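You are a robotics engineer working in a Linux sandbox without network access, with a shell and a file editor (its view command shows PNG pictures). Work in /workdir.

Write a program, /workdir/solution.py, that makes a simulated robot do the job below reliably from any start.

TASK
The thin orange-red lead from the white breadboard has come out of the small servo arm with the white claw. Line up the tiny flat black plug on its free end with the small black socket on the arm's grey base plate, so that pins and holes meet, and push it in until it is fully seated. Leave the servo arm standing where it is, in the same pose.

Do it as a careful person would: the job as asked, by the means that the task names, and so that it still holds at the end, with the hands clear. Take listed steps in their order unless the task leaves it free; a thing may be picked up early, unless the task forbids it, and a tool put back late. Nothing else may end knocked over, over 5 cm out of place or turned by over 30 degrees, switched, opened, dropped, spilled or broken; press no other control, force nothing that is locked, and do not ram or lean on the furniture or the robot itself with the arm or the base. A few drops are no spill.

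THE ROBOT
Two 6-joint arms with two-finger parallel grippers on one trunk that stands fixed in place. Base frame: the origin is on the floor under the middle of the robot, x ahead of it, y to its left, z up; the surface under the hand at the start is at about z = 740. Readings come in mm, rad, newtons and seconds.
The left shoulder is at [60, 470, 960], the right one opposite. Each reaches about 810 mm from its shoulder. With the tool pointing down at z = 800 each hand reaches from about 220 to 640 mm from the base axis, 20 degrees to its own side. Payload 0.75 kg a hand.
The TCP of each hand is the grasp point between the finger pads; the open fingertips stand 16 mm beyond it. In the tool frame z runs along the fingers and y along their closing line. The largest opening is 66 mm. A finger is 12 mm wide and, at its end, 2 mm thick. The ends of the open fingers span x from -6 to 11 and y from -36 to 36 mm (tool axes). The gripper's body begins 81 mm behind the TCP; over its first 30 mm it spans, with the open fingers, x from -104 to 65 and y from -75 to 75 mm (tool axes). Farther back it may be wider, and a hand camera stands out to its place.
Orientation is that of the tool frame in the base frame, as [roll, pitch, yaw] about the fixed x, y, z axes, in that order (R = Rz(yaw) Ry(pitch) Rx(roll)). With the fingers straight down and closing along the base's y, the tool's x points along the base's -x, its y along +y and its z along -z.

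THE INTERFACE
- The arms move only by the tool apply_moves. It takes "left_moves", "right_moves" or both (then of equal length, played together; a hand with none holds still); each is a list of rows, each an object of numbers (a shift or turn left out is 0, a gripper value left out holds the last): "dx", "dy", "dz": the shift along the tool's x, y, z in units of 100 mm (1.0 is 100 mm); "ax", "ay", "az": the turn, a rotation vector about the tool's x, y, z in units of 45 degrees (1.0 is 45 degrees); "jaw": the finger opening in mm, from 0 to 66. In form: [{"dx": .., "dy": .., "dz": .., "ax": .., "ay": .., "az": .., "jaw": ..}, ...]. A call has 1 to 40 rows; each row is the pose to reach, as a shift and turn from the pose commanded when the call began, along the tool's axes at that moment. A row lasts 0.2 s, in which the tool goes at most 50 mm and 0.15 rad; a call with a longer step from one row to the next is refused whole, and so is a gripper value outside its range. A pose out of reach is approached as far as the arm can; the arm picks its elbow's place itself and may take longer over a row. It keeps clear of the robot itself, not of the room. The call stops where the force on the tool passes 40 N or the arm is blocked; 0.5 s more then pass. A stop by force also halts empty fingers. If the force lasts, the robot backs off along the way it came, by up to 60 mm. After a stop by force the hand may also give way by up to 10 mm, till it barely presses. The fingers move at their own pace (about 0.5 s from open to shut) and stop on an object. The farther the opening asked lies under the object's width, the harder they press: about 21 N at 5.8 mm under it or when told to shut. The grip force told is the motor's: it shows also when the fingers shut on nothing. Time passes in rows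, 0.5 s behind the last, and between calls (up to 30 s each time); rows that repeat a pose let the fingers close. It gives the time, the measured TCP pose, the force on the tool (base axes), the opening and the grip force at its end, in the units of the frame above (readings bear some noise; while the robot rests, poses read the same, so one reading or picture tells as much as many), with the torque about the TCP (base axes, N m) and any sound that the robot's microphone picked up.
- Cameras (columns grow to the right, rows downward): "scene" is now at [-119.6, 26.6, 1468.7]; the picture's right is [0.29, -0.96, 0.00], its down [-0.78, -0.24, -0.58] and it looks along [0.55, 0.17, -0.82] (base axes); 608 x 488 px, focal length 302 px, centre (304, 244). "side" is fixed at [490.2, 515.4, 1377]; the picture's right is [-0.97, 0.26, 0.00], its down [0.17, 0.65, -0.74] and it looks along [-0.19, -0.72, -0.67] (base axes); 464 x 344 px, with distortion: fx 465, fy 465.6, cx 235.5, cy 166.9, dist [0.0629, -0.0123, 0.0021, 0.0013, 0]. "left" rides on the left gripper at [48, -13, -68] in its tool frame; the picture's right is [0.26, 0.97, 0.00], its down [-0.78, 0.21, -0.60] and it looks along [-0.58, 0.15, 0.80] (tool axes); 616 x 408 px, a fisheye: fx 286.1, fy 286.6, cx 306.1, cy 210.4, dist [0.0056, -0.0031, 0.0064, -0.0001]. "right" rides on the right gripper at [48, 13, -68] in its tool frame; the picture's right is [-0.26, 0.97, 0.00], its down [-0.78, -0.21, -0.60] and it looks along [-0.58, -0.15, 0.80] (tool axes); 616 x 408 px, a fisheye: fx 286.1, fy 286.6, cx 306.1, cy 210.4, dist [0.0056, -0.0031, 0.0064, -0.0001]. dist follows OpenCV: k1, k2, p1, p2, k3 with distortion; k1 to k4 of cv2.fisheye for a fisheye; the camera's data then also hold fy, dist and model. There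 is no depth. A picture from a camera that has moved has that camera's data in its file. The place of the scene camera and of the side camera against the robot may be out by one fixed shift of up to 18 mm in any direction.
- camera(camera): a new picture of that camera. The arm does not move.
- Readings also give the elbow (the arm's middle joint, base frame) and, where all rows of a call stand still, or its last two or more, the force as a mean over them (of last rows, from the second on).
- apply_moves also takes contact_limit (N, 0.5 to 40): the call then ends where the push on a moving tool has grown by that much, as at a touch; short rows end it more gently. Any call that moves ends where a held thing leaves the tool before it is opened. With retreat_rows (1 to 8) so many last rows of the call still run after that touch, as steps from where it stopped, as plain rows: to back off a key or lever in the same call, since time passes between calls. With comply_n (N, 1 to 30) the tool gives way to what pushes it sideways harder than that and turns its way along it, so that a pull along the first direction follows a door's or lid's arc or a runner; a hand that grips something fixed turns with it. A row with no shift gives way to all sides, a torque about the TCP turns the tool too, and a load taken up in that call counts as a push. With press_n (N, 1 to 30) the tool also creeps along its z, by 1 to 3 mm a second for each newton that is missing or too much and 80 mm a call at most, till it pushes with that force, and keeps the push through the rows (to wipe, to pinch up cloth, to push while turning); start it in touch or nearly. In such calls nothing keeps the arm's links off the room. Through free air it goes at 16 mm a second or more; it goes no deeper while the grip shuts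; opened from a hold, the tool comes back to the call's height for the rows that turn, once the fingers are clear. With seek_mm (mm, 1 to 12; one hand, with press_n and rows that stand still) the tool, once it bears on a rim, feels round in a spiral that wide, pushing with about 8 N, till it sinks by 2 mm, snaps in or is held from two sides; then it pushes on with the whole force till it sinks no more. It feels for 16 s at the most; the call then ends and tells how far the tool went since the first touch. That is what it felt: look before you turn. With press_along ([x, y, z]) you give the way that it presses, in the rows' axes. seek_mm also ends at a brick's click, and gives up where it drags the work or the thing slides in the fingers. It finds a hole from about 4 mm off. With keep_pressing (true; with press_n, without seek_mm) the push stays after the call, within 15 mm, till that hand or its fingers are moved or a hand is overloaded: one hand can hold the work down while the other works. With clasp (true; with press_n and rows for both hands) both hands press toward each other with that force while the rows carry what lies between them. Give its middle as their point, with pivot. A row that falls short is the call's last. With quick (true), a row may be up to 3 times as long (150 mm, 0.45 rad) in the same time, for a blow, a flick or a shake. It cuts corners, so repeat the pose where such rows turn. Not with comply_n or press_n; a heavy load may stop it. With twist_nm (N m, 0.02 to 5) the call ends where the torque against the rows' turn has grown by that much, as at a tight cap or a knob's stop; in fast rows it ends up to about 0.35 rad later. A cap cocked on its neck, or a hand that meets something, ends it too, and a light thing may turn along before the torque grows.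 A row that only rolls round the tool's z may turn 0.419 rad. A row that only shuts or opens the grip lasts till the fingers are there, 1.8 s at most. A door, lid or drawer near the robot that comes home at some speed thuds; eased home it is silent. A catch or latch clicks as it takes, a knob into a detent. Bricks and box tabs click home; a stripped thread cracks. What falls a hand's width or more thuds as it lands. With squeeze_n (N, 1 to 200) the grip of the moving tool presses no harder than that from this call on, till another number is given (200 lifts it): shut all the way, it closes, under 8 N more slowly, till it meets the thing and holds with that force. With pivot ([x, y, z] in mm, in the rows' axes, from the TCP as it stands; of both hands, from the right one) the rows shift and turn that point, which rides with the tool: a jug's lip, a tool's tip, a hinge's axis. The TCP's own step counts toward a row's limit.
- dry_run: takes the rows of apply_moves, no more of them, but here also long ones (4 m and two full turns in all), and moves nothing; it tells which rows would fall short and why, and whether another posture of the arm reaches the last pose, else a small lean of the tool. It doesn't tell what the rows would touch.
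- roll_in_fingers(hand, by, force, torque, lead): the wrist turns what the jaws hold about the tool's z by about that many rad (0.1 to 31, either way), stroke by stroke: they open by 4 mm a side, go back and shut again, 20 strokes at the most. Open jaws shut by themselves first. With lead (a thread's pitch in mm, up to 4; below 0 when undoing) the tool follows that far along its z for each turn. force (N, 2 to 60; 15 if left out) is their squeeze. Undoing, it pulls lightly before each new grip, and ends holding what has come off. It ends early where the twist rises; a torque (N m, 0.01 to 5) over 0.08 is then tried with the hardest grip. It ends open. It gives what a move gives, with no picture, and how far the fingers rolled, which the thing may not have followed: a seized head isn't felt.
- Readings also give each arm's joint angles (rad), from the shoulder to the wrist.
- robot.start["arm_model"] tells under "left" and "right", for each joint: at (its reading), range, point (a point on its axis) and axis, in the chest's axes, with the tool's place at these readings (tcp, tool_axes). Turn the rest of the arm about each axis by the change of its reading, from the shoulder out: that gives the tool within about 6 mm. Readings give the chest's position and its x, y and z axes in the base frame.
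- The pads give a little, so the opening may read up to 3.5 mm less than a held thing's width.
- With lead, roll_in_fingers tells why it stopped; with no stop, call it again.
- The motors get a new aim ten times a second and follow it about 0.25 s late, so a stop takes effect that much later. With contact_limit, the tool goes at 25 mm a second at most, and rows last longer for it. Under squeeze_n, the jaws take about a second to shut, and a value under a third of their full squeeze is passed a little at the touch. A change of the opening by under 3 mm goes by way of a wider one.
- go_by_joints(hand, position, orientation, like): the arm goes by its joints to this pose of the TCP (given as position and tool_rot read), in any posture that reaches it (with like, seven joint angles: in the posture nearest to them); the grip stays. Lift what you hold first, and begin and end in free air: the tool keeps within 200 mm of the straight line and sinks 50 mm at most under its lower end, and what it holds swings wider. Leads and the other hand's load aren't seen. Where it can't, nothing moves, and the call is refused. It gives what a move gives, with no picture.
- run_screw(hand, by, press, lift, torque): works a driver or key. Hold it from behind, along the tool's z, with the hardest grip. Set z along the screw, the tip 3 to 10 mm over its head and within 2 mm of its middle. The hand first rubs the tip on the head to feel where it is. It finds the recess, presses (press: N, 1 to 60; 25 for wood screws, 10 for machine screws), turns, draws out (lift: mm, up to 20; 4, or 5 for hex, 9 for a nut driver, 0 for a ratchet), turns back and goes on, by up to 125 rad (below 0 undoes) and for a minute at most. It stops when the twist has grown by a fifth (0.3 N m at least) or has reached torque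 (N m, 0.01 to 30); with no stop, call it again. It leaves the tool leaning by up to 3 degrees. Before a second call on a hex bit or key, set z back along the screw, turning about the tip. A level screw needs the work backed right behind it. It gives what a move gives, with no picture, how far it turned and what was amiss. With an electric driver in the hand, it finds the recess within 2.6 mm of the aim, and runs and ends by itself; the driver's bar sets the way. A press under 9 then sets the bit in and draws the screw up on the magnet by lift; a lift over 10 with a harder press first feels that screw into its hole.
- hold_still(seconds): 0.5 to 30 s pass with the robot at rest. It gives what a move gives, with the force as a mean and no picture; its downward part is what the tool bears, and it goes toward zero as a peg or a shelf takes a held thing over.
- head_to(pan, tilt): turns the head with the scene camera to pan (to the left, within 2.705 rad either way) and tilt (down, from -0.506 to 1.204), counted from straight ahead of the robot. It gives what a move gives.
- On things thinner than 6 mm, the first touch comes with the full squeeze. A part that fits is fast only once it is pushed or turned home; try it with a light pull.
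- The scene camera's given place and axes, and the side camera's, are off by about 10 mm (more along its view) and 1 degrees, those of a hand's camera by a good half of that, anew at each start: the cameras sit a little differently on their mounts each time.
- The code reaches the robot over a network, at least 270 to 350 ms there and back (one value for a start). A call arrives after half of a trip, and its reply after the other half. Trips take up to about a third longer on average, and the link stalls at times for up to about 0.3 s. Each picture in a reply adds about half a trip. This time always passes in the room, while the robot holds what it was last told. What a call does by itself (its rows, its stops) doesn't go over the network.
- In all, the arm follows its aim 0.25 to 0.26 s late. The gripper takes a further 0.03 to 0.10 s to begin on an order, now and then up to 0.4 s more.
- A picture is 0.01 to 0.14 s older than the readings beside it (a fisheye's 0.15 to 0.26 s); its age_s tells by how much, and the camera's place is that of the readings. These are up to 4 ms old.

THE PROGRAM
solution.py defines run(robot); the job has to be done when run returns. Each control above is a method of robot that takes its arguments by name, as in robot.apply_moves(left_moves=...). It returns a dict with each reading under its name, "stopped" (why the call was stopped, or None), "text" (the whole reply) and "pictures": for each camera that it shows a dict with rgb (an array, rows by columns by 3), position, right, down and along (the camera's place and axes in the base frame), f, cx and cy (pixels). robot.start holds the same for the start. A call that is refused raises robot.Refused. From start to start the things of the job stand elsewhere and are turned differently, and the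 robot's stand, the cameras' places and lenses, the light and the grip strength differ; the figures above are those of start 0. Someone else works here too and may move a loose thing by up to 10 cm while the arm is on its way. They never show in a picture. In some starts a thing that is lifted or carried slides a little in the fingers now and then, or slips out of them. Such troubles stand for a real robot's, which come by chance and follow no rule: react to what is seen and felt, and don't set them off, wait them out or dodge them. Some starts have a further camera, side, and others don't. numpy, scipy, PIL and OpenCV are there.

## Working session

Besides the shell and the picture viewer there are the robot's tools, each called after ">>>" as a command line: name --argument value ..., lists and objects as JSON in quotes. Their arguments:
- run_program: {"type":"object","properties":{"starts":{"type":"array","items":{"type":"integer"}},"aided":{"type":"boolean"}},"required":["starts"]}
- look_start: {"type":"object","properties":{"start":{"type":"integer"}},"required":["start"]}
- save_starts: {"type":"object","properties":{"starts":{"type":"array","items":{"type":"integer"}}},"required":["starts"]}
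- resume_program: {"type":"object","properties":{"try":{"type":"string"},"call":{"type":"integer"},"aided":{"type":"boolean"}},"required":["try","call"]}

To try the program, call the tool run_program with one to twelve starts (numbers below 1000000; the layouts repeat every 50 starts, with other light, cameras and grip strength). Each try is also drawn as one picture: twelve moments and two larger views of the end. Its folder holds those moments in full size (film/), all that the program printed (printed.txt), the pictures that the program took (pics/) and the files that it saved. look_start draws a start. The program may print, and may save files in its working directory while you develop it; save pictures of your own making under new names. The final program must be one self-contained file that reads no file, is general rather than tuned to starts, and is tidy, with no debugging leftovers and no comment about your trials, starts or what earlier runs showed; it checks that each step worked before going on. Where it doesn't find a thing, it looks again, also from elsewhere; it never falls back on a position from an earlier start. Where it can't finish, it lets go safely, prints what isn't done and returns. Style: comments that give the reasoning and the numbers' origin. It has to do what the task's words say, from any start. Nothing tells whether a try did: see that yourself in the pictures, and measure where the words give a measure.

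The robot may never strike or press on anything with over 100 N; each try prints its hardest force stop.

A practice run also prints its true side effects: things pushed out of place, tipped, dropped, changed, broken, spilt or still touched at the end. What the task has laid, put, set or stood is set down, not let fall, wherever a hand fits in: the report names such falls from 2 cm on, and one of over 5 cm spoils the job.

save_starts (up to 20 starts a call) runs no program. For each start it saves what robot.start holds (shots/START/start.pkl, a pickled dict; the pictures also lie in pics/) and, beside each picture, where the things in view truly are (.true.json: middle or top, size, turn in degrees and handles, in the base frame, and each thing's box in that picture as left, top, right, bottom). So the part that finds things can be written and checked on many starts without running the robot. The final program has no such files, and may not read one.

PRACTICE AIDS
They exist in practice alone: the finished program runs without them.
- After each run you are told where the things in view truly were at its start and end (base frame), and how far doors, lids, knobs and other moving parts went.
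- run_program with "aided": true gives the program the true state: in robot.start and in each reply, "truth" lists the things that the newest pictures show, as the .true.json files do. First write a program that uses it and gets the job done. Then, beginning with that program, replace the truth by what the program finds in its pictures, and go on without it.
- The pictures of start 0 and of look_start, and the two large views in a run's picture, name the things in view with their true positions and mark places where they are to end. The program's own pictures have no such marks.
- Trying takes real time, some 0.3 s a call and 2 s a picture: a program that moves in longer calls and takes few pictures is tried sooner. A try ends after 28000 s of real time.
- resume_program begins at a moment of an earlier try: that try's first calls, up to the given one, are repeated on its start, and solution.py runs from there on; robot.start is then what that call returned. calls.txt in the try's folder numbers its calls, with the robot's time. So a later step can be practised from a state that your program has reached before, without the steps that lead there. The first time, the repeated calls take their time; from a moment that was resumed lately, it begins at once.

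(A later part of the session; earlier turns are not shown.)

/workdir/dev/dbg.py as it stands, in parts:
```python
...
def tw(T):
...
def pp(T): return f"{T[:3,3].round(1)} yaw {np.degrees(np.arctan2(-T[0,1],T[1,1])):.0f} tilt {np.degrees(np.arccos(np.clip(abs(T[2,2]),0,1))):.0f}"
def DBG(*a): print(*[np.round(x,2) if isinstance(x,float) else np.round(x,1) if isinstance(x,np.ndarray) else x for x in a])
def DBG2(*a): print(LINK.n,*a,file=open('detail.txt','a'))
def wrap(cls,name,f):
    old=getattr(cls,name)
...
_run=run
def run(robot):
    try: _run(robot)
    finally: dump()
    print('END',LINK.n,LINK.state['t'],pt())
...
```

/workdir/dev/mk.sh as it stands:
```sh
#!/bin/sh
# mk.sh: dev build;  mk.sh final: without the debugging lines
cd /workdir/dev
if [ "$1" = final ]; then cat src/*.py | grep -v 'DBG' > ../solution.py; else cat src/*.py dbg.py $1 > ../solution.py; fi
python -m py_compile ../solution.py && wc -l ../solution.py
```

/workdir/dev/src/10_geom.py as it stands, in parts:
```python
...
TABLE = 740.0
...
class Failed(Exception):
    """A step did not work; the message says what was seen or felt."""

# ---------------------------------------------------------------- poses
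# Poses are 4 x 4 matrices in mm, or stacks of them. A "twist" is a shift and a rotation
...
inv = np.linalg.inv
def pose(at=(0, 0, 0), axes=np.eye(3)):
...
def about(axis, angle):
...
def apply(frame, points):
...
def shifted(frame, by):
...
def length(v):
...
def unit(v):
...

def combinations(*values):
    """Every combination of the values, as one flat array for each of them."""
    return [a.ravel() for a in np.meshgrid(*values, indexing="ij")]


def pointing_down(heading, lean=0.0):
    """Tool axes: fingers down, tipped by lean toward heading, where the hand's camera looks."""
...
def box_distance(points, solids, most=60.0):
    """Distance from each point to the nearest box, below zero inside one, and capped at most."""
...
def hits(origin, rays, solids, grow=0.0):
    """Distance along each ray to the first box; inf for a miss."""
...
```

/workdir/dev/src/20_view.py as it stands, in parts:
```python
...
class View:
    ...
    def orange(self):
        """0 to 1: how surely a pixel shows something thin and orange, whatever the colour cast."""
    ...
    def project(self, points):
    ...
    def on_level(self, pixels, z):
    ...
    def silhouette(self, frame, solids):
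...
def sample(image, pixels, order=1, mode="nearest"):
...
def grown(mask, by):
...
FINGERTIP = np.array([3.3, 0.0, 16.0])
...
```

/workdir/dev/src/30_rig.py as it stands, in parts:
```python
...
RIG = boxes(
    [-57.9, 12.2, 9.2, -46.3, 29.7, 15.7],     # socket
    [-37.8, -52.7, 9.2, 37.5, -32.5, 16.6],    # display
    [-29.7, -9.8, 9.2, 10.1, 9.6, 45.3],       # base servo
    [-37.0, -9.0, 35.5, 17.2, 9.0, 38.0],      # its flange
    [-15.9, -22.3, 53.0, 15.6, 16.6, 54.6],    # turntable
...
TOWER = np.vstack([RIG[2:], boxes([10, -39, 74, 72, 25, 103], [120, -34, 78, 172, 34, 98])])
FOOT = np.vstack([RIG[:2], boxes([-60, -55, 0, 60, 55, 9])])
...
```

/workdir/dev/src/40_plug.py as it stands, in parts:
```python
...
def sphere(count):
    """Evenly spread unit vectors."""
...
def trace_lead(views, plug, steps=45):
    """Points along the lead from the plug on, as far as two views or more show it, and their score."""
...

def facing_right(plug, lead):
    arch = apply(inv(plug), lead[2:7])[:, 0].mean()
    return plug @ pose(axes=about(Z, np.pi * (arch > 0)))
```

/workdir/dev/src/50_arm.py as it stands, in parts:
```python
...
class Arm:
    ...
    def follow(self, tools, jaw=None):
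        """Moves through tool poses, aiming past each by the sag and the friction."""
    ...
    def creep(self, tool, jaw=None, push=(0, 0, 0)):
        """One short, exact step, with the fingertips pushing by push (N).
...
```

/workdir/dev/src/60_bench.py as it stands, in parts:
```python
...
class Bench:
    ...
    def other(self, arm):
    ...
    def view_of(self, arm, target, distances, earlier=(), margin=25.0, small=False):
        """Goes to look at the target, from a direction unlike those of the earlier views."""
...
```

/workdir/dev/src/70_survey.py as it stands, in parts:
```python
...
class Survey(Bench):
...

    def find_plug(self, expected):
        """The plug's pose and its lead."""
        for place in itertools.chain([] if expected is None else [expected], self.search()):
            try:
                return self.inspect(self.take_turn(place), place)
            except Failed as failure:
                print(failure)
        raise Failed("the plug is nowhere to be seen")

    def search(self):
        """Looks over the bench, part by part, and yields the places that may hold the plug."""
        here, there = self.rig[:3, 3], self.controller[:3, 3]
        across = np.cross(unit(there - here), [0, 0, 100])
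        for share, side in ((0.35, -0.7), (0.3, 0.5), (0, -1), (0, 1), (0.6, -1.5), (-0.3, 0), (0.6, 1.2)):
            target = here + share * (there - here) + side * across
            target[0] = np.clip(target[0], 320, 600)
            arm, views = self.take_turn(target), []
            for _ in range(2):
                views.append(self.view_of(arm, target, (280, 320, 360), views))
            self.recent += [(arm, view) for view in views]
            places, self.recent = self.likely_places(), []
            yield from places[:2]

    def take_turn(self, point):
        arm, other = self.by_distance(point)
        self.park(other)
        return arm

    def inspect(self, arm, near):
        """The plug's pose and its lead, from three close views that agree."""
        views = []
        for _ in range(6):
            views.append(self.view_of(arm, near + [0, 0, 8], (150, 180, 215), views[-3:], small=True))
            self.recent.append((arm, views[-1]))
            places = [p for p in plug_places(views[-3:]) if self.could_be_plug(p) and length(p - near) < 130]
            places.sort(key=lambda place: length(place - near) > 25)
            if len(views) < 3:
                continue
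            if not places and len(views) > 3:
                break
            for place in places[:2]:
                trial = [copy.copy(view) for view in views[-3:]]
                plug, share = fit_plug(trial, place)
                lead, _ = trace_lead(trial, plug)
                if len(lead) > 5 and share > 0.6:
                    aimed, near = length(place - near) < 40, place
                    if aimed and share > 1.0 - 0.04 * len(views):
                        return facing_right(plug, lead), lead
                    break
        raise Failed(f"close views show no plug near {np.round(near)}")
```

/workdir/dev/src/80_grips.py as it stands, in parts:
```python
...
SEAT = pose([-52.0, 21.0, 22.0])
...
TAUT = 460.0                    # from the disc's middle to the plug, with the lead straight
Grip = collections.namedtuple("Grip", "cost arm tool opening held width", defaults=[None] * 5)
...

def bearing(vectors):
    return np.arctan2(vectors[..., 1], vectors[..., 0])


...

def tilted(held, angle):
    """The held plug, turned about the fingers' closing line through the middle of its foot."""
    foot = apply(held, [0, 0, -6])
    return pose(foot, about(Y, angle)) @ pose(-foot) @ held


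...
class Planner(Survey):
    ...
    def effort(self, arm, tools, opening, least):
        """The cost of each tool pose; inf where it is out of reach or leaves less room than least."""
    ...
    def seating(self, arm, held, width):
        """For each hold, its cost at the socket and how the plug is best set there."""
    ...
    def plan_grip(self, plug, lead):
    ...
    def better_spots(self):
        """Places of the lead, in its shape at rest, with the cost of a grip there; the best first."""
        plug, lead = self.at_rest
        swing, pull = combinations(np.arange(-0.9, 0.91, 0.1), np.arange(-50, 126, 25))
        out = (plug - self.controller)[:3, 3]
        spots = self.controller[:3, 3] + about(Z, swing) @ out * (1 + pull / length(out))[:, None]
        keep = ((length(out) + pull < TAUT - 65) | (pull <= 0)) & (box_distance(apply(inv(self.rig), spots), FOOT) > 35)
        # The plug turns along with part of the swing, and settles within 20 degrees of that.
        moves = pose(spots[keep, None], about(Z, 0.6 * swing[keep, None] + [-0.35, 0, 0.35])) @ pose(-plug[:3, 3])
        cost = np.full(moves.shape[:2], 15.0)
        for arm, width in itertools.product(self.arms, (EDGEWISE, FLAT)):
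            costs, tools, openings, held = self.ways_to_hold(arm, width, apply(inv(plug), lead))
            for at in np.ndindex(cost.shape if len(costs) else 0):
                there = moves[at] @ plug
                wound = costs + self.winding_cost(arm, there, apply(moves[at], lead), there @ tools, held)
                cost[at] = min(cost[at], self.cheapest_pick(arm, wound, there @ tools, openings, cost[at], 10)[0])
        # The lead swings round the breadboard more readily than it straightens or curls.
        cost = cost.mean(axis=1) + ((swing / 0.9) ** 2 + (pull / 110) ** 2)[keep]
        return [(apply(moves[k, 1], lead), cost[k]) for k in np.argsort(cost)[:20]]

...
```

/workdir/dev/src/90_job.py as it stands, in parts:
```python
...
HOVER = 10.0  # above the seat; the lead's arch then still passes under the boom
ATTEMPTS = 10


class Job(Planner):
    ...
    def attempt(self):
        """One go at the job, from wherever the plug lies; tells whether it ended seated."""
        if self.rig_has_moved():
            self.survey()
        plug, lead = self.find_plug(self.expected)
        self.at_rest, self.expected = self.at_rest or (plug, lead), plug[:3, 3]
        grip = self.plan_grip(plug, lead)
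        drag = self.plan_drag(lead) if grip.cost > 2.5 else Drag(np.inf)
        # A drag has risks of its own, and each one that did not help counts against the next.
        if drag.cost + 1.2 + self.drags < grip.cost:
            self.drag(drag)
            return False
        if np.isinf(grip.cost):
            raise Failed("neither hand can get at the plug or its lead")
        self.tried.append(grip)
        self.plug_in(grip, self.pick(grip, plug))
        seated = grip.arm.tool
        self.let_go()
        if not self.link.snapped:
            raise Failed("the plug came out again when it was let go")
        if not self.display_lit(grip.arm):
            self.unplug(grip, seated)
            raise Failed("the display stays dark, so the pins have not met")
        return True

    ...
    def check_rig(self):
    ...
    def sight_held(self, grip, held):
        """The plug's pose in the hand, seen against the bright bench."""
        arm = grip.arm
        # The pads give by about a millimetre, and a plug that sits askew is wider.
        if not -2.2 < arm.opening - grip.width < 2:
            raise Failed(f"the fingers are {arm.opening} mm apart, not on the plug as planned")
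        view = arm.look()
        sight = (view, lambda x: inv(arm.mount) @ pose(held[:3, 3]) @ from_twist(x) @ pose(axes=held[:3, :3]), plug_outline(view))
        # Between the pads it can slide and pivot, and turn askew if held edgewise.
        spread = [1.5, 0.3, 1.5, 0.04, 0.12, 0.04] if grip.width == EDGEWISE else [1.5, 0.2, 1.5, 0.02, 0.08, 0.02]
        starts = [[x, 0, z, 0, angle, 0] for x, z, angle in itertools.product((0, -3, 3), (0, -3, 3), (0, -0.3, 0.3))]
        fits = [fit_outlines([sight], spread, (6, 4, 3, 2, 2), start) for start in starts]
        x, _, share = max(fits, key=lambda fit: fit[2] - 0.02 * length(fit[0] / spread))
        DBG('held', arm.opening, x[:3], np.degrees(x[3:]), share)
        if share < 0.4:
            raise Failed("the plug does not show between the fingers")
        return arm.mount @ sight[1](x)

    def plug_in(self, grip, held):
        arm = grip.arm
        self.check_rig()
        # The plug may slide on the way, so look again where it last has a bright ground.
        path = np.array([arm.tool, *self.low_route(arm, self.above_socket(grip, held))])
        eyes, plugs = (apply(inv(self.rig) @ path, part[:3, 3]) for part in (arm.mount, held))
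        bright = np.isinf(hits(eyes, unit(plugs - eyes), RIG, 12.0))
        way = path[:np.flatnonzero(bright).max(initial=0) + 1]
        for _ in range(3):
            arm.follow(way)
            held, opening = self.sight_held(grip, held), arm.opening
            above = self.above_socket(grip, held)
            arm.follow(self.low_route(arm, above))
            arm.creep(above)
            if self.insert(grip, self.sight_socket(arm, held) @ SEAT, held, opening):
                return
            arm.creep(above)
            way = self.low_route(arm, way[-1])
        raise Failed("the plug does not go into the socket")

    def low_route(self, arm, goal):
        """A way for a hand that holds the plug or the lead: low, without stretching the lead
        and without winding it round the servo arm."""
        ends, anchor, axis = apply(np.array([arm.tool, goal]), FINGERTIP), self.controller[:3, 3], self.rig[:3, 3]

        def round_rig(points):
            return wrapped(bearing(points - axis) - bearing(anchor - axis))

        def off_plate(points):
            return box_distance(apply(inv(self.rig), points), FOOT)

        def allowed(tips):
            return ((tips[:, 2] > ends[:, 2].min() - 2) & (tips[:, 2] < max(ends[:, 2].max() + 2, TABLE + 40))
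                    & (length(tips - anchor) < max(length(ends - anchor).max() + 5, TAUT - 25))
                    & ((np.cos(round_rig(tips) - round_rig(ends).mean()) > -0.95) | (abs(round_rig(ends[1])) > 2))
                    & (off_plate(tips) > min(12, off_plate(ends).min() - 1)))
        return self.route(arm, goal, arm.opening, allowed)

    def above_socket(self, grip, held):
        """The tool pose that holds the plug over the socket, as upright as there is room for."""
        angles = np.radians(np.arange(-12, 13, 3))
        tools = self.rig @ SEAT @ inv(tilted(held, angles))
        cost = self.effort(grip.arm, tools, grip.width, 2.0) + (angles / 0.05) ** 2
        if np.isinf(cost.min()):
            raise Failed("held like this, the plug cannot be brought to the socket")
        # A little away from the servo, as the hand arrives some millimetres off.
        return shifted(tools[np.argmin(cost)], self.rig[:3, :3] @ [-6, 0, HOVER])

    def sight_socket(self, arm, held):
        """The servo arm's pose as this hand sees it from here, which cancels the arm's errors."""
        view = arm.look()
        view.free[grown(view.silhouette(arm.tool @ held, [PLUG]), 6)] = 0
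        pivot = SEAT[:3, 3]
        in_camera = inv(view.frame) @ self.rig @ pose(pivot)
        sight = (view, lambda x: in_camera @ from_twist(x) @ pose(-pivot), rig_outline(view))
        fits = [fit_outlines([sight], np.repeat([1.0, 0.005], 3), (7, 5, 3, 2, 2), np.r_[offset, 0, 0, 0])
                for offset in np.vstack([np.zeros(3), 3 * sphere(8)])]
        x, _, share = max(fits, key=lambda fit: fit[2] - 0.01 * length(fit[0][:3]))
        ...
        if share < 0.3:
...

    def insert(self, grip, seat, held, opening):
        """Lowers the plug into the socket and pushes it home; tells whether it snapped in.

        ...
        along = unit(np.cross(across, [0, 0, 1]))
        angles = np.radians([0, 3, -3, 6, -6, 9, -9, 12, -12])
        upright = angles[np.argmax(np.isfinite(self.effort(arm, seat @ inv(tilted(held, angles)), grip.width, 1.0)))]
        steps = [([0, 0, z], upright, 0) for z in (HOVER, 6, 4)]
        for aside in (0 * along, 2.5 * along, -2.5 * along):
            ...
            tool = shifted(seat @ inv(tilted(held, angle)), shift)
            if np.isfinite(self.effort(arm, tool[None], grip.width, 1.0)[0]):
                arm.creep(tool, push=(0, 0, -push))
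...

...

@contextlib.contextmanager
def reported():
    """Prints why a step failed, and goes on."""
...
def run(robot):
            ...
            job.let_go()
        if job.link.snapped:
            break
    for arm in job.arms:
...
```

```bash
cd /workdir/dev; python - <<'E'
p='src/80_grips.py'; s=open(p).read()
s=s.replace("np.arange(-50, 126, 25)","np.arange(-50, 176, 25)")
open(p,'w').write(s)

p='src/90_job.py'; s=open(p).read()
s=s.replace('''        self.at_rest, self.expected = self.at_rest or (plug, lead), plug[:3, 3]
        grip = self.plan_grip(plug, lead)
''','''        self.at_rest, self.expected = self.at_rest or (plug, lead), lead[0]
        grip = Grip(np.inf) if plug is None else self.plan_grip(plug, lead)
''')
a=s.index("    def plug_in("); b=s.index("    def low_route")
s=s[:a]+'''    def plug_in(self, grip, held):
        arm = grip.arm
        self.check_rig()
        # The plug may slide on the way, so look again where it last has a bright ground.
        path = np.array([arm.tool, *self.low_route(arm, self.rig @ ABOVE @ self.seat_for(grip, held) @ inv(held))])
        eyes, plugs = (apply(inv(self.rig) @ path, part[:3, 3]) for part in (arm.mount, held))
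        bright = np.isinf(hits(eyes, unit(plugs - eyes), RIG, 12.0))
        way = path[:np.flatnonzero(bright).max(initial=0) + 1]
        for _ in range(3):
            arm.follow(way)
            held, opening = self.sight_held(grip, held), arm.opening
            seat = self.seat_for(grip, held)
            above = self.rig @ ABOVE @ seat @ inv(held)
            self.gain_slack(arm, above)
            arm.follow(self.low_route(arm, above))
            arm.creep(above)
            if self.insert(grip, self.sight_socket(arm, held) @ seat, held, opening):
                return
            arm.creep(above)
            way = self.low_route(arm, way[-1])
        raise Failed("the plug does not go into the socket")

    def seat_for(self, grip, held):
        (cost,), (seat,) = self.seating(grip.arm, held[None], grip.width)
        if np.isinf(cost):
            raise Failed("held like this, the plug cannot be brought to the socket")
        DBG2('seat', cost, tw(inv(SEAT) @ seat))
        return seat

    def gain_slack(self, arm, above):
        """Where the lead barely reaches, draws it a little past the socket: taut, it pulls the plug out."""
        away = apply(above, FINGERTIP) - self.controller[:3, 3]
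        if length(away) < TAUT - 40:
            return
        shifts = about(Z, np.arange(-1.2, 1.21, 0.2)) @ (SLACK * unit(away * [1, 1, 0]))
        gain = shifts @ unit(away) - self.effort(arm, shifted(above, shifts), arm.opening, 5.0)
        if gain.max() > 0:
            arm.follow(self.low_route(arm, shifted(above, shifts[np.argmax(gain)])))
            DBG('slack', float(gain.max()))

'''+s[b:]
a=s.index("    def above_socket("); b=s.index("    def sight_socket")
s=s[:a]+s[b:]
s=s.replace('''        angles = np.radians([0, 3, -3, 6, -6, 9, -9, 12, -12])
        upright = angles[np.argmax(np.isfinite(self.effort(arm, seat @ inv(tilted(held, angles)), grip.width, 1.0)))]
''','')
s=s.replace("upright, 0)","0, 0)").replace("grip.width, 1.0)[0])","grip.width, -1.5)[0])")
s=s.replace('''ATTEMPTS = 10
''','''ABOVE = pose([-6, 0, HOVER])  # a little away from the servo, as the hand arrives some millimetres off
SLACK = 12.0
ATTEMPTS, PATIENCE = 12, 1200.0  # seconds; an attempt takes about 100
''')
s=s.replace("        if job.link.snapped:\n            break","        if job.link.snapped or job.link.state[\"t\"] > PATIENCE:\n            break")
s=s.replace('''        """The plug's pose in the hand, seen against the bright bench."""''','''        """The plug's pose in the hand, seen against the bright bench."""''')
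open(p,'w').write(s)

p='src/40_plug.py'; s=open(p).read()
a=s.index("def facing_right")
s=s[:a]+'''def arch_of(plug, lead):
    """How far the first 25 mm of the lead lie, on average, along the plug's x; about 6 mm either way."""
    return apply(inv(plug), lead[2:7])[:, 0].mean()


def lead_through(views, point):
    """The lead that passes through a point, from one end of what the views show to the other."""
    def onward(start, way, steps):
        axes = pointing_down(bearing(way), np.arccos(-unit(way)[2]))
        return trace_lead(views, pose(start, axes) @ pose([0, 0, -6]), steps)

    half, _ = max((onward(point, way, 6) for way in sphere(14)), key=lambda trace: trace[1])
    if len(half) < 3:
        return half
    return np.vstack([onward(point, point - half[2], 45)[0][:0:-1], onward(point, half[2] - point, 45)[0]])
'''
open(p,'w').write(s)

p='src/70_survey.py'; s=open(p).read()
s=s.replace('''                if len(lead) > 5 and share > 0.6:''','''                if len(lead) > 5 and share > 0.6 and abs(arch_of(plug, lead)) > 1.5:''')
s=s.replace("return facing_right(plug, lead), lead","return plug @ pose(axes=about(Z, np.pi * (arch_of(plug, lead) > 0))), lead")
a=s.index("    def find_plug("); b=s.index("    def search(")
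s=s[:a]+'''    def find_plug(self, expected):
        """The plug's pose and its lead; the lead alone where it runs into hiding at the expected place."""
        if expected is not None:
            with reported():
                return self.inspect(expected)
            with reported():
                return None, self.find_lead(expected)
        ruled_out = []
        for place in self.search():
            if sum(length(place - old) < 25 for old in ruled_out) < 2:
                with reported():
                    return self.inspect(place)
                ruled_out.append(place)
        raise Failed("the plug is nowhere to be seen")

    def find_lead(self, end):
        """The lead, from where it is lost to sight near end."""
        target = self.rig[:3, 3] + 110 * unit((self.controller - self.rig)[:3, 3])
        arm, views = self.take_turn(target), []
        for _ in range(3):
            views.append(self.view_of(arm, (target + end) / 2, (230, 270, 310), views))
        for view in views:
            view.free[grown(view.silhouette(self.rig, TOWER), 3)] = 0
        points = np.vstack([view.on_level(np.argwhere(view.orange.T > 0.8), TABLE + z) for view in views for z in range(0, 30, 2)])
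        points = points[(length(points - end) < 180) & (box_distance(apply(inv(self.rig), points), FOOT) > 15)]
        support = sum(sample(cv2.GaussianBlur(view.orange, (0, 0), 1.5), view.project(points)) for view in views)
        leads = [lead_through(views, point) for point in points[np.argsort(-support)[:60:6]]]
        leads = [lead[::way] for lead in leads for way in (1, -1) if len(lead) > 16]
        lead = min(leads, key=lambda lead: length(lead[0] - end) - 0.5 * len(lead), default=None)
        if lead is None or length(lead[0] - end) > 120:
            raise Failed(f"no lead runs toward {np.round(end)}")
        return lead

'''+s[b:]
s=s.replace('''    def inspect(self, arm, near):
        """The plug's pose and its lead, from three close views that agree."""
        views = []
''','''    def inspect(self, near):
        """The plug's pose and its lead, from three close views that agree."""
        arm, views = self.take_turn(near), []
''')
open(p,'w').write(s)

p='src/90_job.py'; s=open(p).read()
a=s.index("@contextlib.contextmanager"); b=s.index("def run(robot)")
rep=s[a:b]; s=s[:a]+s[b:]; open(p,'w').write(s)
p='src/80_grips.py'; s=open(p).read()
a=s.index("def bearing("); b=s.index("def tilted(")
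ang=s[a:b]; s=s[:a]+s[b:]; open(p,'w').write(s)
p='src/10_geom.py'; s=open(p).read()
s=s.replace("# ---------------------------------------------------------------- poses",rep+"# ---------------------------------------------------------------- poses")
s=s.replace("def combinations(",ang+"def combinations(")
open(p,'w').write(s)
p='dbg.py'; s=open(p).read()
s=s.replace("def DBG(*a): print(*[np.round(x,2) if isinstance(x,float) else np.round(x,1) if isinstance(x,np.ndarray) else x for x in a])",
"def DBG(*a):\n    DBG2(*a)\n    if a[0] not in('approach','held','socket','cyan') or a[0]!='cyan' and a[-1]<0.55: print(*[np.round(x,2) if isinstance(x,float) else np.round(x,1) if isinstance(x,np.ndarray) else x for x in a])")
s+="PATIENCE=500\n"
open(p,'w').write(s)
E
./mk.sh; (time python t_plan.py) 2>&1 | cut -c1-120
```

```text
1666 ../solution.py
0 d363 8.1 left w3 lean 15 open 19 | drag 3.9 left [-115.  108.] -> 3.4 left w3 lean 32 open 11 9s
1 d480 3.7 left w12 lean 24 open 20 | drag 1.0 left [108. -84.] -> 1.2 left w12 lean 40 open 28 17s
2 d367 0.3 left w12 lean 44 open 20 2s
3 d530 5.7 right w12 lean 12 open 20 | drag 3.5 right [-109.  121.] -> 2.6 right w3 lean 48 open 11 12s
4 d447 2.5 right w3 lean 48 open 11 | drag 0.9 left [  26. -114.] -> 0.5 right w12 lean 8 open 20 13s
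5 d583 none | drag 3.7 left [169. -91.] -> 3.7 right w12 lean 36 open 40 15s
6 d361 3.1 left w3 lean 48 open 11 4s
7 d471 none | drag 6.0 left [ 18. -91.] -> none 15s
8 d402 1.3 left w12 lean -24 open 20 2s
9 d412 3.0 right w3 lean 48 open 14 4s
10 d420 0.9 left w12 lean 24 open 20 3s
11 d456 1.7 left w3 lean 33 open 17 2s
12 d533 none | drag 2.7 left [-153.   41.] -> 1.5 right w3 lean 35 open 19 17s
13 d340 3.8 right w3 lean -12 open 14 | drag 2.3 right [-39. 126.] -> 2.0 left w12 lean -16 open 20 5s
14 d441 0.1 left w12 lean 36 open 20 2s
15 d420 4.4 left w3 lean 40 open 14 | drag 2.9 left [ 56. -61.] -> 2.8 left w3 lean 48 open 14 5s
16 d487 3.7 left w3 lean -23 open 14 | drag 1.7 left [-54.  65.] -> 1.5 left w3 lean -24 open 11 20s
17 d381 3.8 right w3 lean -8 open 19 5s
19 d443 2.7 right w3 lean 27 open 17 | drag 1.3 left [-58. -14.] -> 0.8 right w3 lean 40 open 17 14s

real	2m46.804s
user	2m33.717s
sys	0m12.474s
```

>>> run_program --starts '[53,55,57,62,65,50]' --aided true

```text
start 53: the program ran to its end; ended at 228 s after 105 calls; force stops 0; side effects: none; picture: runs/033_start53/film.png
truly, at the start (base frame, mm): servo lead rig plug middle [422.0, -70.0, 746.0], turned 41.0 degrees; servo claw rig middle [468.0, -194.0, 765.0], turned 42.0 degrees; servo lead middle [543.0, 103.0, 766.0]; claw thumb middle [559.0, -87.0, 828.0], turned to 17.5 degrees (shut 0.0, open 35.0); claw boom middle [509.0, -170.0, 826.0], turned to -0.0 degrees (shut -25.0, open 50.0); claw turntable middle [470.0, -197.0, 815.0], turned to -0.0 degrees (shut -75.0, open 75.0); claw wrist middle [547.0, -132.0, 815.0], turned to 0.0 degrees (shut -75.0, open 75.0); roll knob middle [544.0, 194.0, 769.0], turned to -0.0 degrees (shut -150.0, open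 150.0); pan knob middle [524.0, 219.0, 769.0], turned to 0.0 degrees (shut -150.0, open 150.0); tilt knob middle [563.0, 169.0, 769.0], turned to -50.0 degrees (shut -150.0, open 150.0); claw finger middle [585.0, -117.0, 828.0], turned to 17.5 degrees (shut 0.0, open 35.0); claw knob middle [583.0, 144.0, 769.0], turned to 0.0 degrees (shut -150.0, open 150.0); knob board middle [572.0, 187.0, 760.0], turned -52.0 degrees; crocodile clip middle [600.0, 262.0, 800.0], turned -142.0 degrees; claw wire middle [616.0, 244.0, 798.0]; roll wire middle [603.0, 266.0, 793.0]
truly, at the end (base frame, mm): servo lead rig plug middle [415.0, -213.0, 762.0], turned 35.0 degrees; servo claw rig middle [468.0, -194.0, 765.0], turned 42.0 degrees; claw turntable middle [470.0, -197.0, 815.0], turned to -0.0 degrees (shut -75.0, open 75.0); stripboard middle [525.0, -695.0, 748.0], turned -84.0 degrees; claw boom middle [509.0, -170.0, 826.0], turned to -0.1 degrees (shut -25.0, open 50.0); pan knob middle [493.0, 212.0, 769.0], turned to -0.0 degrees (shut -150.0, open 150.0); crocodile clip middle [578.0, 231.0, 800.0], turned -159.0 degrees; pan wire middle [584.0, 232.0, 794.0]; claw wire middle [588.0, 210.0, 798.0]; roll knob middle [504.0, 182.0, 769.0], turned to -0.0 degrees (shut -150.0, open 150.0); test cube middle [700.0, -435.0, 748.0], turned -78.0 degrees; pliers middle [607.0, -715.0, 748.0], turned -94.0 degrees; weight disc middle [648.0, 263.0, 768.0], turned -102.0 degrees; claw wrist middle [547.0, -132.0, 815.0], turned to 0.0 degrees (shut -75.0, open 75.0); fibreboard base plate middle [682.0, 351.0, 742.0], turned -113.0 degrees; tilt knob middle [516.0, 153.0, 769.0], turned to -50.0 degrees (shut -150.0, open 150.0)
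truly, parts that move: claw thumb turns from 0 (shut) to 35 (open) degrees: 17.5 at the start, 17.5 to 17.5 on the way, 17.5 at the end; claw boom turns from -25 (shut) to 50 (open) degrees: -0 at the start, -0.1 to -0 on the way, -0.1 at the end; claw turntable turns from -75 (shut) to 75 (open) degrees: -0 at the start, -0 to -0 on the way, -0 at the end; claw wrist turns from -75 (shut) to 75 (open) degrees: 0 at the start, 0 to 0 on the way, 0 at the end; roll knob turns from -150 (shut) to 150 (open) degrees: -0 at the start, -0 to -0 on the way, -0 at the end; pan knob turns from -150 (shut) to 150 (open) degrees: 0 at the start, 0 to 0 on the way, -0 at the end; tilt knob turns from -150 (shut) to 150 (open) degrees: -50 at the start, -50 to -50 on the way, -50 at the end; claw finger turns from 0 (shut) to 35 (open) degrees: 17.5 at the start, 17.5 to 17.5 on the way, 17.5 at the end
stored s.pkl 30
[40] [416.9 -71.7 746.3] yaw 41 tilt 2 46 grip 5.9 right w12 lean 9 open 20
dragged 3.7 right [-71.2  99.6] -0.0
[65] [345.4  25.7 745.5] yaw 43 tilt 2 46 grip 2.8 right w3 lean 48 open 11
slack 11.97
  [97] ['heard: snap']
snapped at step 6
END 105 227.7 TRUE [415.0, -213.0, 762.0] inrig [-52.1  21.3  22. ] yaw 35.0 tilt 0

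start 55: the program ran to its end; ended at 588 s after 247 calls; force stops 0; side effects: none; picture: runs/033_start55/film.png
truly, at the start (base frame, mm): servo lead rig plug middle [381.0, 77.0, 746.0], turned 31.0 degrees; servo claw rig middle [359.0, -158.0, 765.0], turned 98.0 degrees; claw finger middle [359.0, -18.0, 828.0], turned to 17.5 degrees (shut 0.0, open 35.0); claw thumb middle [319.0, -24.0, 828.0], turned to 17.5 degrees (shut 0.0, open 35.0); claw wrist middle [351.0, -58.0, 815.0], turned to 0.0 degrees (shut -75.0, open 75.0); claw boom middle [361.0, -111.0, 826.0], turned to -0.0 degrees (shut -25.0, open 50.0); claw turntable middle [363.0, -158.0, 815.0], turned to -0.0 degrees (shut -75.0, open 75.0); servo lead middle [543.0, 157.0, 761.0]; knob board middle [522.0, 237.0, 760.0], turned -52.0 degrees; crocodile clip middle [550.0, 312.0, 800.0], turned -142.0 degrees; claw wire middle [566.0, 294.0, 798.0]; roll wire middle [553.0, 316.0, 793.0]; pan wire middle [555.0, 315.0, 794.0]; crocodile clip middle [608.0, 238.0, 793.0], turned -142.0 degrees; tilt wire middle [599.0, 280.0, 801.0]; weight disc middle [598.0, 313.0, 768.0], turned -102.0 degrees
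truly, at the end (base frame, mm): servo lead rig plug middle [499.0, -36.0, 742.0], turned 147.0 degrees; servo claw rig middle [359.0, -158.0, 765.0], turned 98.0 degrees; crocodile clip middle [550.0, 312.0, 800.0], turned -142.0 degrees; roll wire middle [553.0, 316.0, 793.0]; pan wire middle [555.0, 315.0, 794.0]; pan knob middle [474.0, 269.0, 769.0], turned to 0.0 degrees (shut -150.0, open 150.0); stripboard middle [475.0, -645.0, 748.0], turned -84.0 degrees; claw wire middle [566.0, 294.0, 798.0]; roll knob middle [494.0, 244.0, 769.0], turned to -0.0 degrees (shut -150.0, open 150.0); timer chip middle [613.0, 309.0, 804.0], turned -142.0 degrees; tilt wire middle [599.0, 280.0, 801.0]; weight disc middle [598.0, 313.0, 768.0], turned -102.0 degrees; pliers middle [557.0, -665.0, 748.0], turned -94.0 degrees; capacitor middle [624.0, 286.0, 814.0], turned -142.0 degrees; breadboard middle [634.0, 321.0, 806.0], turned -142.0 degrees; servo lead board plug middle [643.0, 317.0, 813.0], turned -142.0 degrees
truly, parts that move: claw finger turns from 0 (shut) to 35 (open) degrees: 17.5 at the start, 17.5 to 17.5 on the way, 17.5 at the end; claw thumb turns from 0 (shut) to 35 (open) degrees: 17.5 at the start, 17.5 to 17.5 on the way, 17.5 at the end; claw wrist turns from -75 (shut) to 75 (open) degrees: 0 at the start, 0 to 0 on the way, 0 at the end; claw boom turns from -25 (shut) to 50 (open) degrees: -0 at the start, -0 to -0 on the way, -0 at the end; claw turntable turns from -75 (shut) to 75 (open) degrees: -0 at the start, -0 to -0 on the way, -0 at the end; claw knob turns from -150 (shut) to 150 (open) degrees: 0 at the start, 0 to 0 on the way, 0 at the end; tilt knob turns from -150 (shut) to 150 (open) degrees: -50 at the start, -50 to -50 on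 the way, -50 at the end; roll knob turns from -150 (shut) to 150 (open) degrees: -0 at the start, -0 to -0 on the way, -0 at the end
stored s.pkl 30
[40] [380.4  71.5 744.6] yaw 31 tilt 3 42 grip none
dragged 3.32 left [161.9 -59.6] 0.0
[68] [523.5   7.1 744.8] yaw 59 tilt 25 21 grip 4.7 right w3 lean 25 open 11
held 2.4 [0. 0. 0.] [-0. -0.  0.] 0.0
[86] the plug does not show between the fingers @sight_held<new<pick<attempt
[101] [516.  -20.  744.3] yaw 73 tilt 31 6 grip 1.3 right w12 lean 26 open 20
[118] the fingers are 0.0 mm apart, not on the plug as planned @sight_held<new<pick<attempt
[130] [583.6  56.3 750.2] yaw 110 tilt 83 46 grip none
[140] the fingers have missed the lead @drag<new<attempt<run
[157] close views show no plug near [586.  51. 751.] @inspect<new<find_plug<attempt
[175] the fingers have missed the lead @drag<new<attempt<run
[191] close views show no plug near [483.  83. 801.] @inspect<new<find_plug<attempt
[209] the fingers have missed the lead @drag<new<attempt<run
[225] close views show no plug near [489.  90. 807.] @inspect<new<find_plug<attempt
[243] the fingers have missed the lead @drag<new<attempt<run
Not done: the plug is not in its socket.
END 247 588.1 TRUE [499.0, -36.0, 742.0] inrig [ 101.3 -155.6    2. ] yaw 147.0 tilt 89

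start 57: the program ran to its end; ended at 431 s after 195 calls; force stops 0; side effects: none; picture: runs/033_start57/film.png
truly, at the start (base frame, mm): servo lead rig plug middle [501.0, 182.0, 746.0], turned -157.0 degrees; servo claw rig middle [433.0, 1.0, 765.0], turned 112.0 degrees; claw turntable middle [436.0, 2.0, 815.0], turned to -0.0 degrees (shut -75.0, open 75.0); claw boom middle [424.0, 48.0, 826.0], turned to -0.0 degrees (shut -25.0, open 50.0); claw finger middle [399.0, 137.0, 828.0], turned to 17.5 degrees (shut 0.0, open 35.0); claw thumb middle [363.0, 122.0, 828.0], turned to 17.5 degrees (shut 0.0, open 35.0); claw wrist middle [401.0, 96.0, 815.0], turned to 0.0 degrees (shut -75.0, open 75.0); pan knob middle [524.0, 319.0, 769.0], turned to 0.0 degrees (shut -150.0, open 150.0); roll knob middle [544.0, 294.0, 769.0], turned to -0.0 degrees (shut -150.0, open 150.0); crocodile clip middle [600.0, 362.0, 800.0], turned -142.0 degrees; claw knob middle [583.0, 244.0, 769.0], turned to 0.0 degrees (shut -150.0, open 150.0); claw wire middle [616.0, 344.0, 798.0]; roll wire middle [603.0, 366.0, 793.0]; pan wire middle [605.0, 365.0, 794.0]; knob board middle [572.0, 287.0, 760.0], turned -52.0 degrees; tilt wire middle [649.0, 330.0, 801.0]
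truly, at the end (base frame, mm): servo lead rig plug middle [433.0, -55.0, 762.0], turned 111.0 degrees; servo claw rig middle [433.0, 1.0, 765.0], turned 112.0 degrees; stripboard middle [525.0, -595.0, 748.0], turned -84.0 degrees; crocodile clip middle [600.0, 362.0, 800.0], turned -143.0 degrees; pan wire middle [605.0, 365.0, 794.0]; pliers middle [607.0, -616.0, 748.0], turned -94.0 degrees; knob board middle [572.0, 287.0, 760.0], turned -52.0 degrees; weight disc middle [649.0, 363.0, 768.0], turned -102.0 degrees; breadboard middle [685.0, 369.0, 806.0], turned -143.0 degrees; claw finger middle [399.0, 137.0, 828.0], turned to 17.5 degrees (shut 0.0, open 35.0); claw knob middle [583.0, 244.0, 769.0], turned to -0.0 degrees (shut -150.0, open 150.0); crocodile clip middle [656.0, 286.0, 793.0], turned -143.0 degrees; claw thumb middle [363.0, 122.0, 828.0], turned to 17.5 degrees (shut 0.0, open 35.0); fibreboard base plate middle [682.0, 450.0, 742.0], turned -113.0 degrees; test cube middle [700.0, -335.0, 748.0], turned -78.0 degrees; claw wrist middle [401.0, 96.0, 815.0], turned to 0.0 degrees (shut -75.0, open 75.0)
truly, parts that move: claw turntable turns from -75 (shut) to 75 (open) degrees: -0 at the start, -0 to -0 on the way, 0 at the end; claw boom turns from -25 (shut) to 50 (open) degrees: -0 at the start, -0.1 to -0 on the way, -0.1 at the end; claw finger turns from 0 (shut) to 35 (open) degrees: 17.5 at the start, 17.5 to 17.5 on the way, 17.5 at the end; claw thumb turns from 0 (shut) to 35 (open) degrees: 17.5 at the start, 17.5 to 17.5 on the way, 17.5 at the end; claw wrist turns from -75 (shut) to 75 (open) degrees: 0 at the start, 0 to 0 on the way, 0 at the end; pan knob turns from -150 (shut) to 150 (open) degrees: 0 at the start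, 0 to 0 on the way, -0 at the end; roll knob turns from -150 (shut) to 150 (open) degrees: -0 at the start, -0 to -0 on the way, -0 at the end; claw knob turns from -150 (shut) to 150 (open) degrees: 0 at the start, 0 to 0 on the way, -0 at the end
stored s.pkl 31
[41] [496.7 177.9 746.7] yaw -157 tilt 1 41 grip none
dragged 4.63 left [  45.6 -158.5] -29.0
[65] [522.3  35.6 746.2] yaw -134 tilt 2 45 grip none
dragged 15.52 left [-14.1  96.2] 29.0
[89] [506.9 131.7 746.3] yaw -139 tilt 1 43 grip none
[99] the fingers have missed the lead @drag<new<attempt<run
[109] [507.4 142.9 746.5] yaw -160 tilt 2 43 grip none
[119] the fingers have missed the lead @drag<new<attempt<run
[129] [508.9 150.  746.8] yaw -167 tilt 1 44 grip none
dragged 4.81 left [  33.7 -127.2] -29.0
[153] [545.8  16.  745.3] yaw -131 tilt 1 46 grip 3.6 right w3 lean 34 open 22
slack 11.44
  [187] ['heard: snap']
snapped at step 8
END 195 431.2 TRUE [433.0, -55.0, 762.0] inrig [-51.9  21.   22. ] yaw 111.0 tilt 0

start 62: the program ran to its end; ended at 245 s after 107 calls; force stops 0; side effects: none; picture: runs/033_start62/film.png
truly, at the start (base frame, mm): servo lead rig plug middle [411.0, 97.0, 746.0], turned -97.0 degrees; servo claw rig middle [369.0, -105.0, 765.0], turned 75.0 degrees; claw thumb middle [386.0, 34.0, 828.0], turned to 17.5 degrees (shut 0.0, open 35.0); claw finger middle [424.0, 24.0, 828.0], turned to 17.5 degrees (shut 0.0, open 35.0); claw wrist middle [401.0, -10.0, 815.0], turned to 0.0 degrees (shut -75.0, open 75.0); roll knob middle [494.0, 244.0, 769.0], turned to -0.0 degrees (shut -150.0, open 150.0); tilt knob middle [513.0, 219.0, 769.0], turned to -50.0 degrees (shut -150.0, open 150.0); pan knob middle [474.0, 269.0, 769.0], turned to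 0.0 degrees (shut -150.0, open 150.0); claw knob middle [533.0, 194.0, 769.0], turned to 0.0 degrees (shut -150.0, open 150.0); claw boom middle [390.0, -63.0, 826.0], turned to -0.0 degrees (shut -25.0, open 50.0); knob board middle [522.0, 237.0, 760.0], turned -52.0 degrees; crocodile clip middle [550.0, 312.0, 800.0], turned -142.0 degrees; claw wire middle [566.0, 294.0, 798.0]; claw turntable middle [372.0, -106.0, 815.0], turned to -0.0 degrees (shut -75.0, open 75.0); servo lead middle [586.0, 191.0, 758.0]; crocodile clip middle [609.0, 238.0, 793.0], turned -142.0 degrees
truly, at the end (base frame, mm): servo lead rig plug middle [335.0, -150.0, 762.0], turned 75.0 degrees; servo claw rig middle [369.0, -105.0, 765.0], turned 75.0 degrees; crocodile clip middle [540.0, 281.0, 801.0], turned -161.0 degrees; pan wire middle [546.0, 282.0, 795.0]; stripboard middle [475.0, -645.0, 748.0], turned -84.0 degrees; weight disc middle [598.0, 313.0, 768.0], turned -102.0 degrees; pliers middle [557.0, -666.0, 748.0], turned -94.0 degrees; fibreboard base plate middle [632.0, 400.0, 742.0], turned -113.0 degrees; knob board middle [491.0, 220.0, 760.0], turned -70.0 degrees; breadboard middle [623.0, 262.0, 806.0], turned -161.0 degrees; test cube middle [650.0, -385.0, 748.0], turned -78.0 degrees; crocodile clip middle [571.0, 193.0, 790.0], turned -161.0 degrees; screw dish middle [680.0, -460.0, 753.0], turned -90.0 degrees; claw turntable middle [372.0, -106.0, 815.0], turned to -0.0 degrees (shut -75.0, open 75.0); claw boom middle [390.0, -63.0, 826.0], turned to -0.1 degrees (shut -25.0, open 50.0)
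truly, parts that move: claw thumb turns from 0 (shut) to 35 (open) degrees: 17.5 at the start, 17.5 to 17.5 on the way, 17.5 at the end; claw finger turns from 0 (shut) to 35 (open) degrees: 17.5 at the start, 17.5 to 17.5 on the way, 17.5 at the end; claw wrist turns from -75 (shut) to 75 (open) degrees: 0 at the start, 0 to 0 on the way, 0 at the end; roll knob turns from -150 (shut) to 150 (open) degrees: -0 at the start, -0 to -0 on the way, -0 at the end; tilt knob turns from -150 (shut) to 150 (open) degrees: -50 at the start, -50 to -50 on the way, -50 at the end; pan knob turns from -150 (shut) to 150 (open) degrees: 0 at the start, 0 to 0 on the way, -0 at the end; claw knob turns from -150 (shut) to 150 (open) degrees: 0 at the start, 0 to 0 on the way, 0 at the end; claw boom turns from -25 (shut) to 50 (open) degrees: -0 at the start, -0.1 to -0 on the way, -0.1 at the end
stored s.pkl 30
[40] [409.3 100.3 747.1] yaw -96 tilt 2 44 grip 13.0 left w3 lean 43 open 27
dragged 2.91 left [-136.7   51.4] -0.0
[64] [284.4 163.2 746.4] yaw -109 tilt 1 46 grip 2.4 right w3 lean 31 open 22
slack 11.98
  [99] ['heard: snap']
snapped at step 8
END 107 244.5 TRUE [335.0, -150.0, 762.0] inrig [-52.3  21.2  22. ] yaw 75.0 tilt 0

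start 65: the program ran to its end; ended at 368 s after 198 calls; force stops 0; side effects: none; picture: runs/033_start65/film.png
truly, at the start (base frame, mm): servo lead rig plug middle [320.0, 96.0, 746.0], turned -55.0 degrees; servo claw rig middle [473.0, -77.0, 765.0], turned -105.0 degrees; claw finger middle [418.0, -206.0, 828.0], turned to 17.5 degrees (shut 0.0, open 35.0); claw boom middle [452.0, -120.0, 826.0], turned to -0.0 degrees (shut -25.0, open 50.0); claw wrist middle [441.0, -172.0, 815.0], turned to 0.0 degrees (shut -75.0, open 75.0); claw thumb middle [457.0, -216.0, 828.0], turned to 17.5 degrees (shut 0.0, open 35.0); claw turntable middle [470.0, -76.0, 815.0], turned to -0.0 degrees (shut -75.0, open 75.0); servo lead middle [527.0, 222.0, 765.0]; pan knob middle [524.0, 319.0, 769.0], turned to 0.0 degrees (shut -150.0, open 150.0); roll knob middle [544.0, 294.0, 769.0], turned to -0.0 degrees (shut -150.0, open 150.0); tilt knob middle [563.0, 269.0, 769.0], turned to -50.0 degrees (shut -150.0, open 150.0); claw knob middle [583.0, 244.0, 769.0], turned to 0.0 degrees (shut -150.0, open 150.0); knob board middle [572.0, 287.0, 760.0], turned -52.0 degrees; crocodile clip middle [600.0, 362.0, 800.0], turned -142.0 degrees; claw wire middle [616.0, 344.0, 798.0]; roll wire middle [603.0, 366.0, 793.0]
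truly, at the end (base frame, mm): servo lead rig plug middle [507.0, -32.0, 762.0], turned -111.0 degrees; servo claw rig middle [473.0, -77.0, 765.0], turned -105.0 degrees; pan knob middle [524.0, 319.0, 769.0], turned to 0.0 degrees (shut -150.0, open 150.0); stripboard middle [525.0, -595.0, 748.0], turned -84.0 degrees; crocodile clip middle [600.0, 362.0, 800.0], turned -142.0 degrees; claw thumb middle [457.0, -216.0, 828.0], turned to 17.5 degrees (shut 0.0, open 35.0); claw finger middle [418.0, -206.0, 828.0], turned to 17.5 degrees (shut 0.0, open 35.0); roll wire middle [603.0, 366.0, 793.0]; pan wire middle [605.0, 365.0, 794.0]; roll knob middle [544.0, 294.0, 769.0], turned to 0.0 degrees (shut -150.0, open 150.0); claw wire middle [616.0, 344.0, 798.0]; tilt knob middle [563.0, 269.0, 769.0], turned to -50.0 degrees (shut -150.0, open 150.0); claw wrist middle [441.0, -172.0, 815.0], turned to 0.0 degrees (shut -75.0, open 75.0); pliers middle [607.0, -616.0, 748.0], turned -94.0 degrees; knob board middle [572.0, 287.0, 760.0], turned -52.0 degrees; tilt wire middle [649.0, 330.0, 801.0]
truly, parts that move: claw finger turns from 0 (shut) to 35 (open) degrees: 17.5 at the start, 17.5 to 17.5 on the way, 17.5 at the end; claw boom turns from -25 (shut) to 50 (open) degrees: -0 at the start, -0.1 to -0 on the way, -0.1 at the end; claw wrist turns from -75 (shut) to 75 (open) degrees: 0 at the start, 0 to 0 on the way, 0 at the end; claw thumb turns from 0 (shut) to 35 (open) degrees: 17.5 at the start, 17.5 to 17.5 on the way, 17.5 at the end; claw turntable turns from -75 (shut) to 75 (open) degrees: -0 at the start, -0 to -0 on the way, 0 at the end; pan knob turns from -150 (shut) to 150 (open) degrees: 0 at the start, 0 to 0 on the way, 0 at the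 end; roll knob turns from -150 (shut) to 150 (open) degrees: -0 at the start, -0 to -0 on the way, 0 at the end; tilt knob turns from -150 (shut) to 150 (open) degrees: -50 at the start, -50 to -50 on the way, -50 at the end
stored s.pkl 29
[39] [319.4  95.5 745.9] yaw -54 tilt 34 28 grip 5.0 left w3 lean 43 open 30
dragged 3.74 left [61.2  5.9] -0.0
[63] [344.4 116.  746.5] yaw -94 tilt 33 46 grip 4.3 left w3 lean 31 open 19
held 0.9 [ 1.2 -0.1  1.1] [ 0.3  1.4 -0. ] 0.28
[80] the plug does not show between the fingers @sight_held<new<pick<attempt
[94] [340.6 117.2 746.8] yaw -85 tilt 34 46 grip 5.3 left w3 lean 27 open 19
[112] held like this, the plug cannot be brought to the socket @seat_for<plug_in<attempt<run
[126] [339.6 119.2 747.3] yaw -63 tilt 33 15 grip 4.7 left w3 lean -24 open 19
[144] held like this, the plug cannot be brought to the socket @seat_for<plug_in<attempt<run
[159] [337.9 120.9 746.1] yaw -44 tilt 34 34 grip 5.0 left w3 lean 41 open 19
  [190] ['heard: snap']
snapped at step 7
END 198 368.3 TRUE [507.0, -32.0, 762.0] inrig [-52.3  21.2  22. ] yaw -111.0 tilt 0

start 50: the program ran to its end; ended at 367 s after 183 calls; force stops 0; side effects: none; picture: runs/033_start50/film.png
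truly, at the start (base frame, mm): servo lead rig plug middle [517.0, 95.0, 746.0], turned 15.0 degrees; servo claw rig middle [414.0, -9.0, 765.0], turned -151.0 degrees; claw thumb middle [303.0, -94.0, 828.0], turned to 17.5 degrees (shut 0.0, open 35.0); claw finger middle [284.0, -60.0, 828.0], turned to 17.5 degrees (shut 0.0, open 35.0); claw wrist middle [324.0, -53.0, 815.0], turned to 0.0 degrees (shut -75.0, open 75.0); claw boom middle [369.0, -24.0, 826.0], turned to -0.0 degrees (shut -25.0, open 50.0); claw turntable middle [412.0, -6.0, 815.0], turned to -0.0 degrees (shut -75.0, open 75.0); pan knob middle [524.0, 269.0, 769.0], turned to 0.0 degrees (shut -150.0, open 150.0); roll knob middle [544.0, 244.0, 769.0], turned to -0.0 degrees (shut -150.0, open 150.0); crocodile clip middle [600.0, 312.0, 800.0], turned -142.0 degrees; knob board middle [572.0, 237.0, 760.0], turned -52.0 degrees; roll wire middle [603.0, 316.0, 793.0]; pan wire middle [605.0, 315.0, 794.0]; claw wire middle [616.0, 294.0, 798.0]; tilt wire middle [649.0, 280.0, 801.0]; crocodile clip middle [658.0, 238.0, 793.0], turned -142.0 degrees
truly, at the end (base frame, mm): servo lead rig plug middle [470.0, -1.0, 762.0], turned -156.0 degrees; servo claw rig middle [414.0, -9.0, 765.0], turned -150.0 degrees; crocodile clip middle [600.0, 312.0, 800.0], turned -142.0 degrees; stripboard middle [525.0, -645.0, 748.0], turned -84.0 degrees; pliers middle [607.0, -665.0, 748.0], turned -94.0 degrees; weight disc middle [648.0, 313.0, 768.0], turned -102.0 degrees; knob board middle [572.0, 237.0, 760.0], turned -52.0 degrees; breadboard middle [684.0, 321.0, 806.0], turned -142.0 degrees; fibreboard base plate middle [682.0, 401.0, 742.0], turned -113.0 degrees; claw thumb middle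 [303.0, -95.0, 828.0], turned to 17.5 degrees (shut 0.0, open 35.0); test cube middle [700.0, -385.0, 748.0], turned -78.0 degrees; crocodile clip middle [658.0, 238.0, 793.0], turned -142.0 degrees; screw dish middle [730.0, -460.0, 753.0], turned -90.0 degrees
truly, parts that move: claw thumb turns from 0 (shut) to 35 (open) degrees: 17.5 at the start, 17.5 to 17.5 on the way, 17.5 at the end; claw finger turns from 0 (shut) to 35 (open) degrees: 17.5 at the start, 17.5 to 17.5 on the way, 17.5 at the end; claw wrist turns from -75 (shut) to 75 (open) degrees: 0 at the start, 0 to 0 on the way, 0 at the end; claw boom turns from -25 (shut) to 50 (open) degrees: -0 at the start, -0.1 to -0 on the way, -0.1 at the end; claw turntable turns from -75 (shut) to 75 (open) degrees: -0 at the start, -0 to -0 on the way, -0 at the end; pan knob turns from -150 (shut) to 150 (open) degrees: 0 at the start, 0 to 0 on the way, 0 at the end; roll knob turns from -150 (shut) to 150 (open) degrees: -0 at the start, -0 to -0 on the way, -0 at the end; claw knob turns from -150 (shut) to 150 (open) degrees: 0 at the start, 0 to 0 on the way, 0 at the end
stored s.pkl 29
[39] [516.7  95.4 745.8] yaw 14 tilt 2 23 grip 8.2 left w3 lean -10 open 25
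[49] the fingers have missed the lead @drag<new<attempt<run
[61] [510.  100.8 745.9] yaw 28 tilt 5 46 grip 7.7 left w3 lean -18 open 19
dragged 4.01 left [-115.6  132.3] -0.0
[86] [396.1 232.7 745.2] yaw 29 tilt 3 23 grip 3.4 left w3 lean -28 open 11
[104] held like this, the plug cannot be brought to the socket @seat_for<plug_in<attempt<run
[118] [393.4 232.5 745.9] yaw 26 tilt 1 46 grip 4.4 left w3 lean -28 open 11
[136] held like this, the plug cannot be brought to the socket @seat_for<plug_in<attempt<run
[150] [391.5 232.8 745.5] yaw 29 tilt 1 25 grip 5.0 left w3 lean 26 open 19
  [175] ['heard: snap']
snapped at step 1
END 183 366.5 TRUE [470.0, -1.0, 762.0] inrig [-52.5  21.1  22. ] yaw -156.0 tilt 0
```

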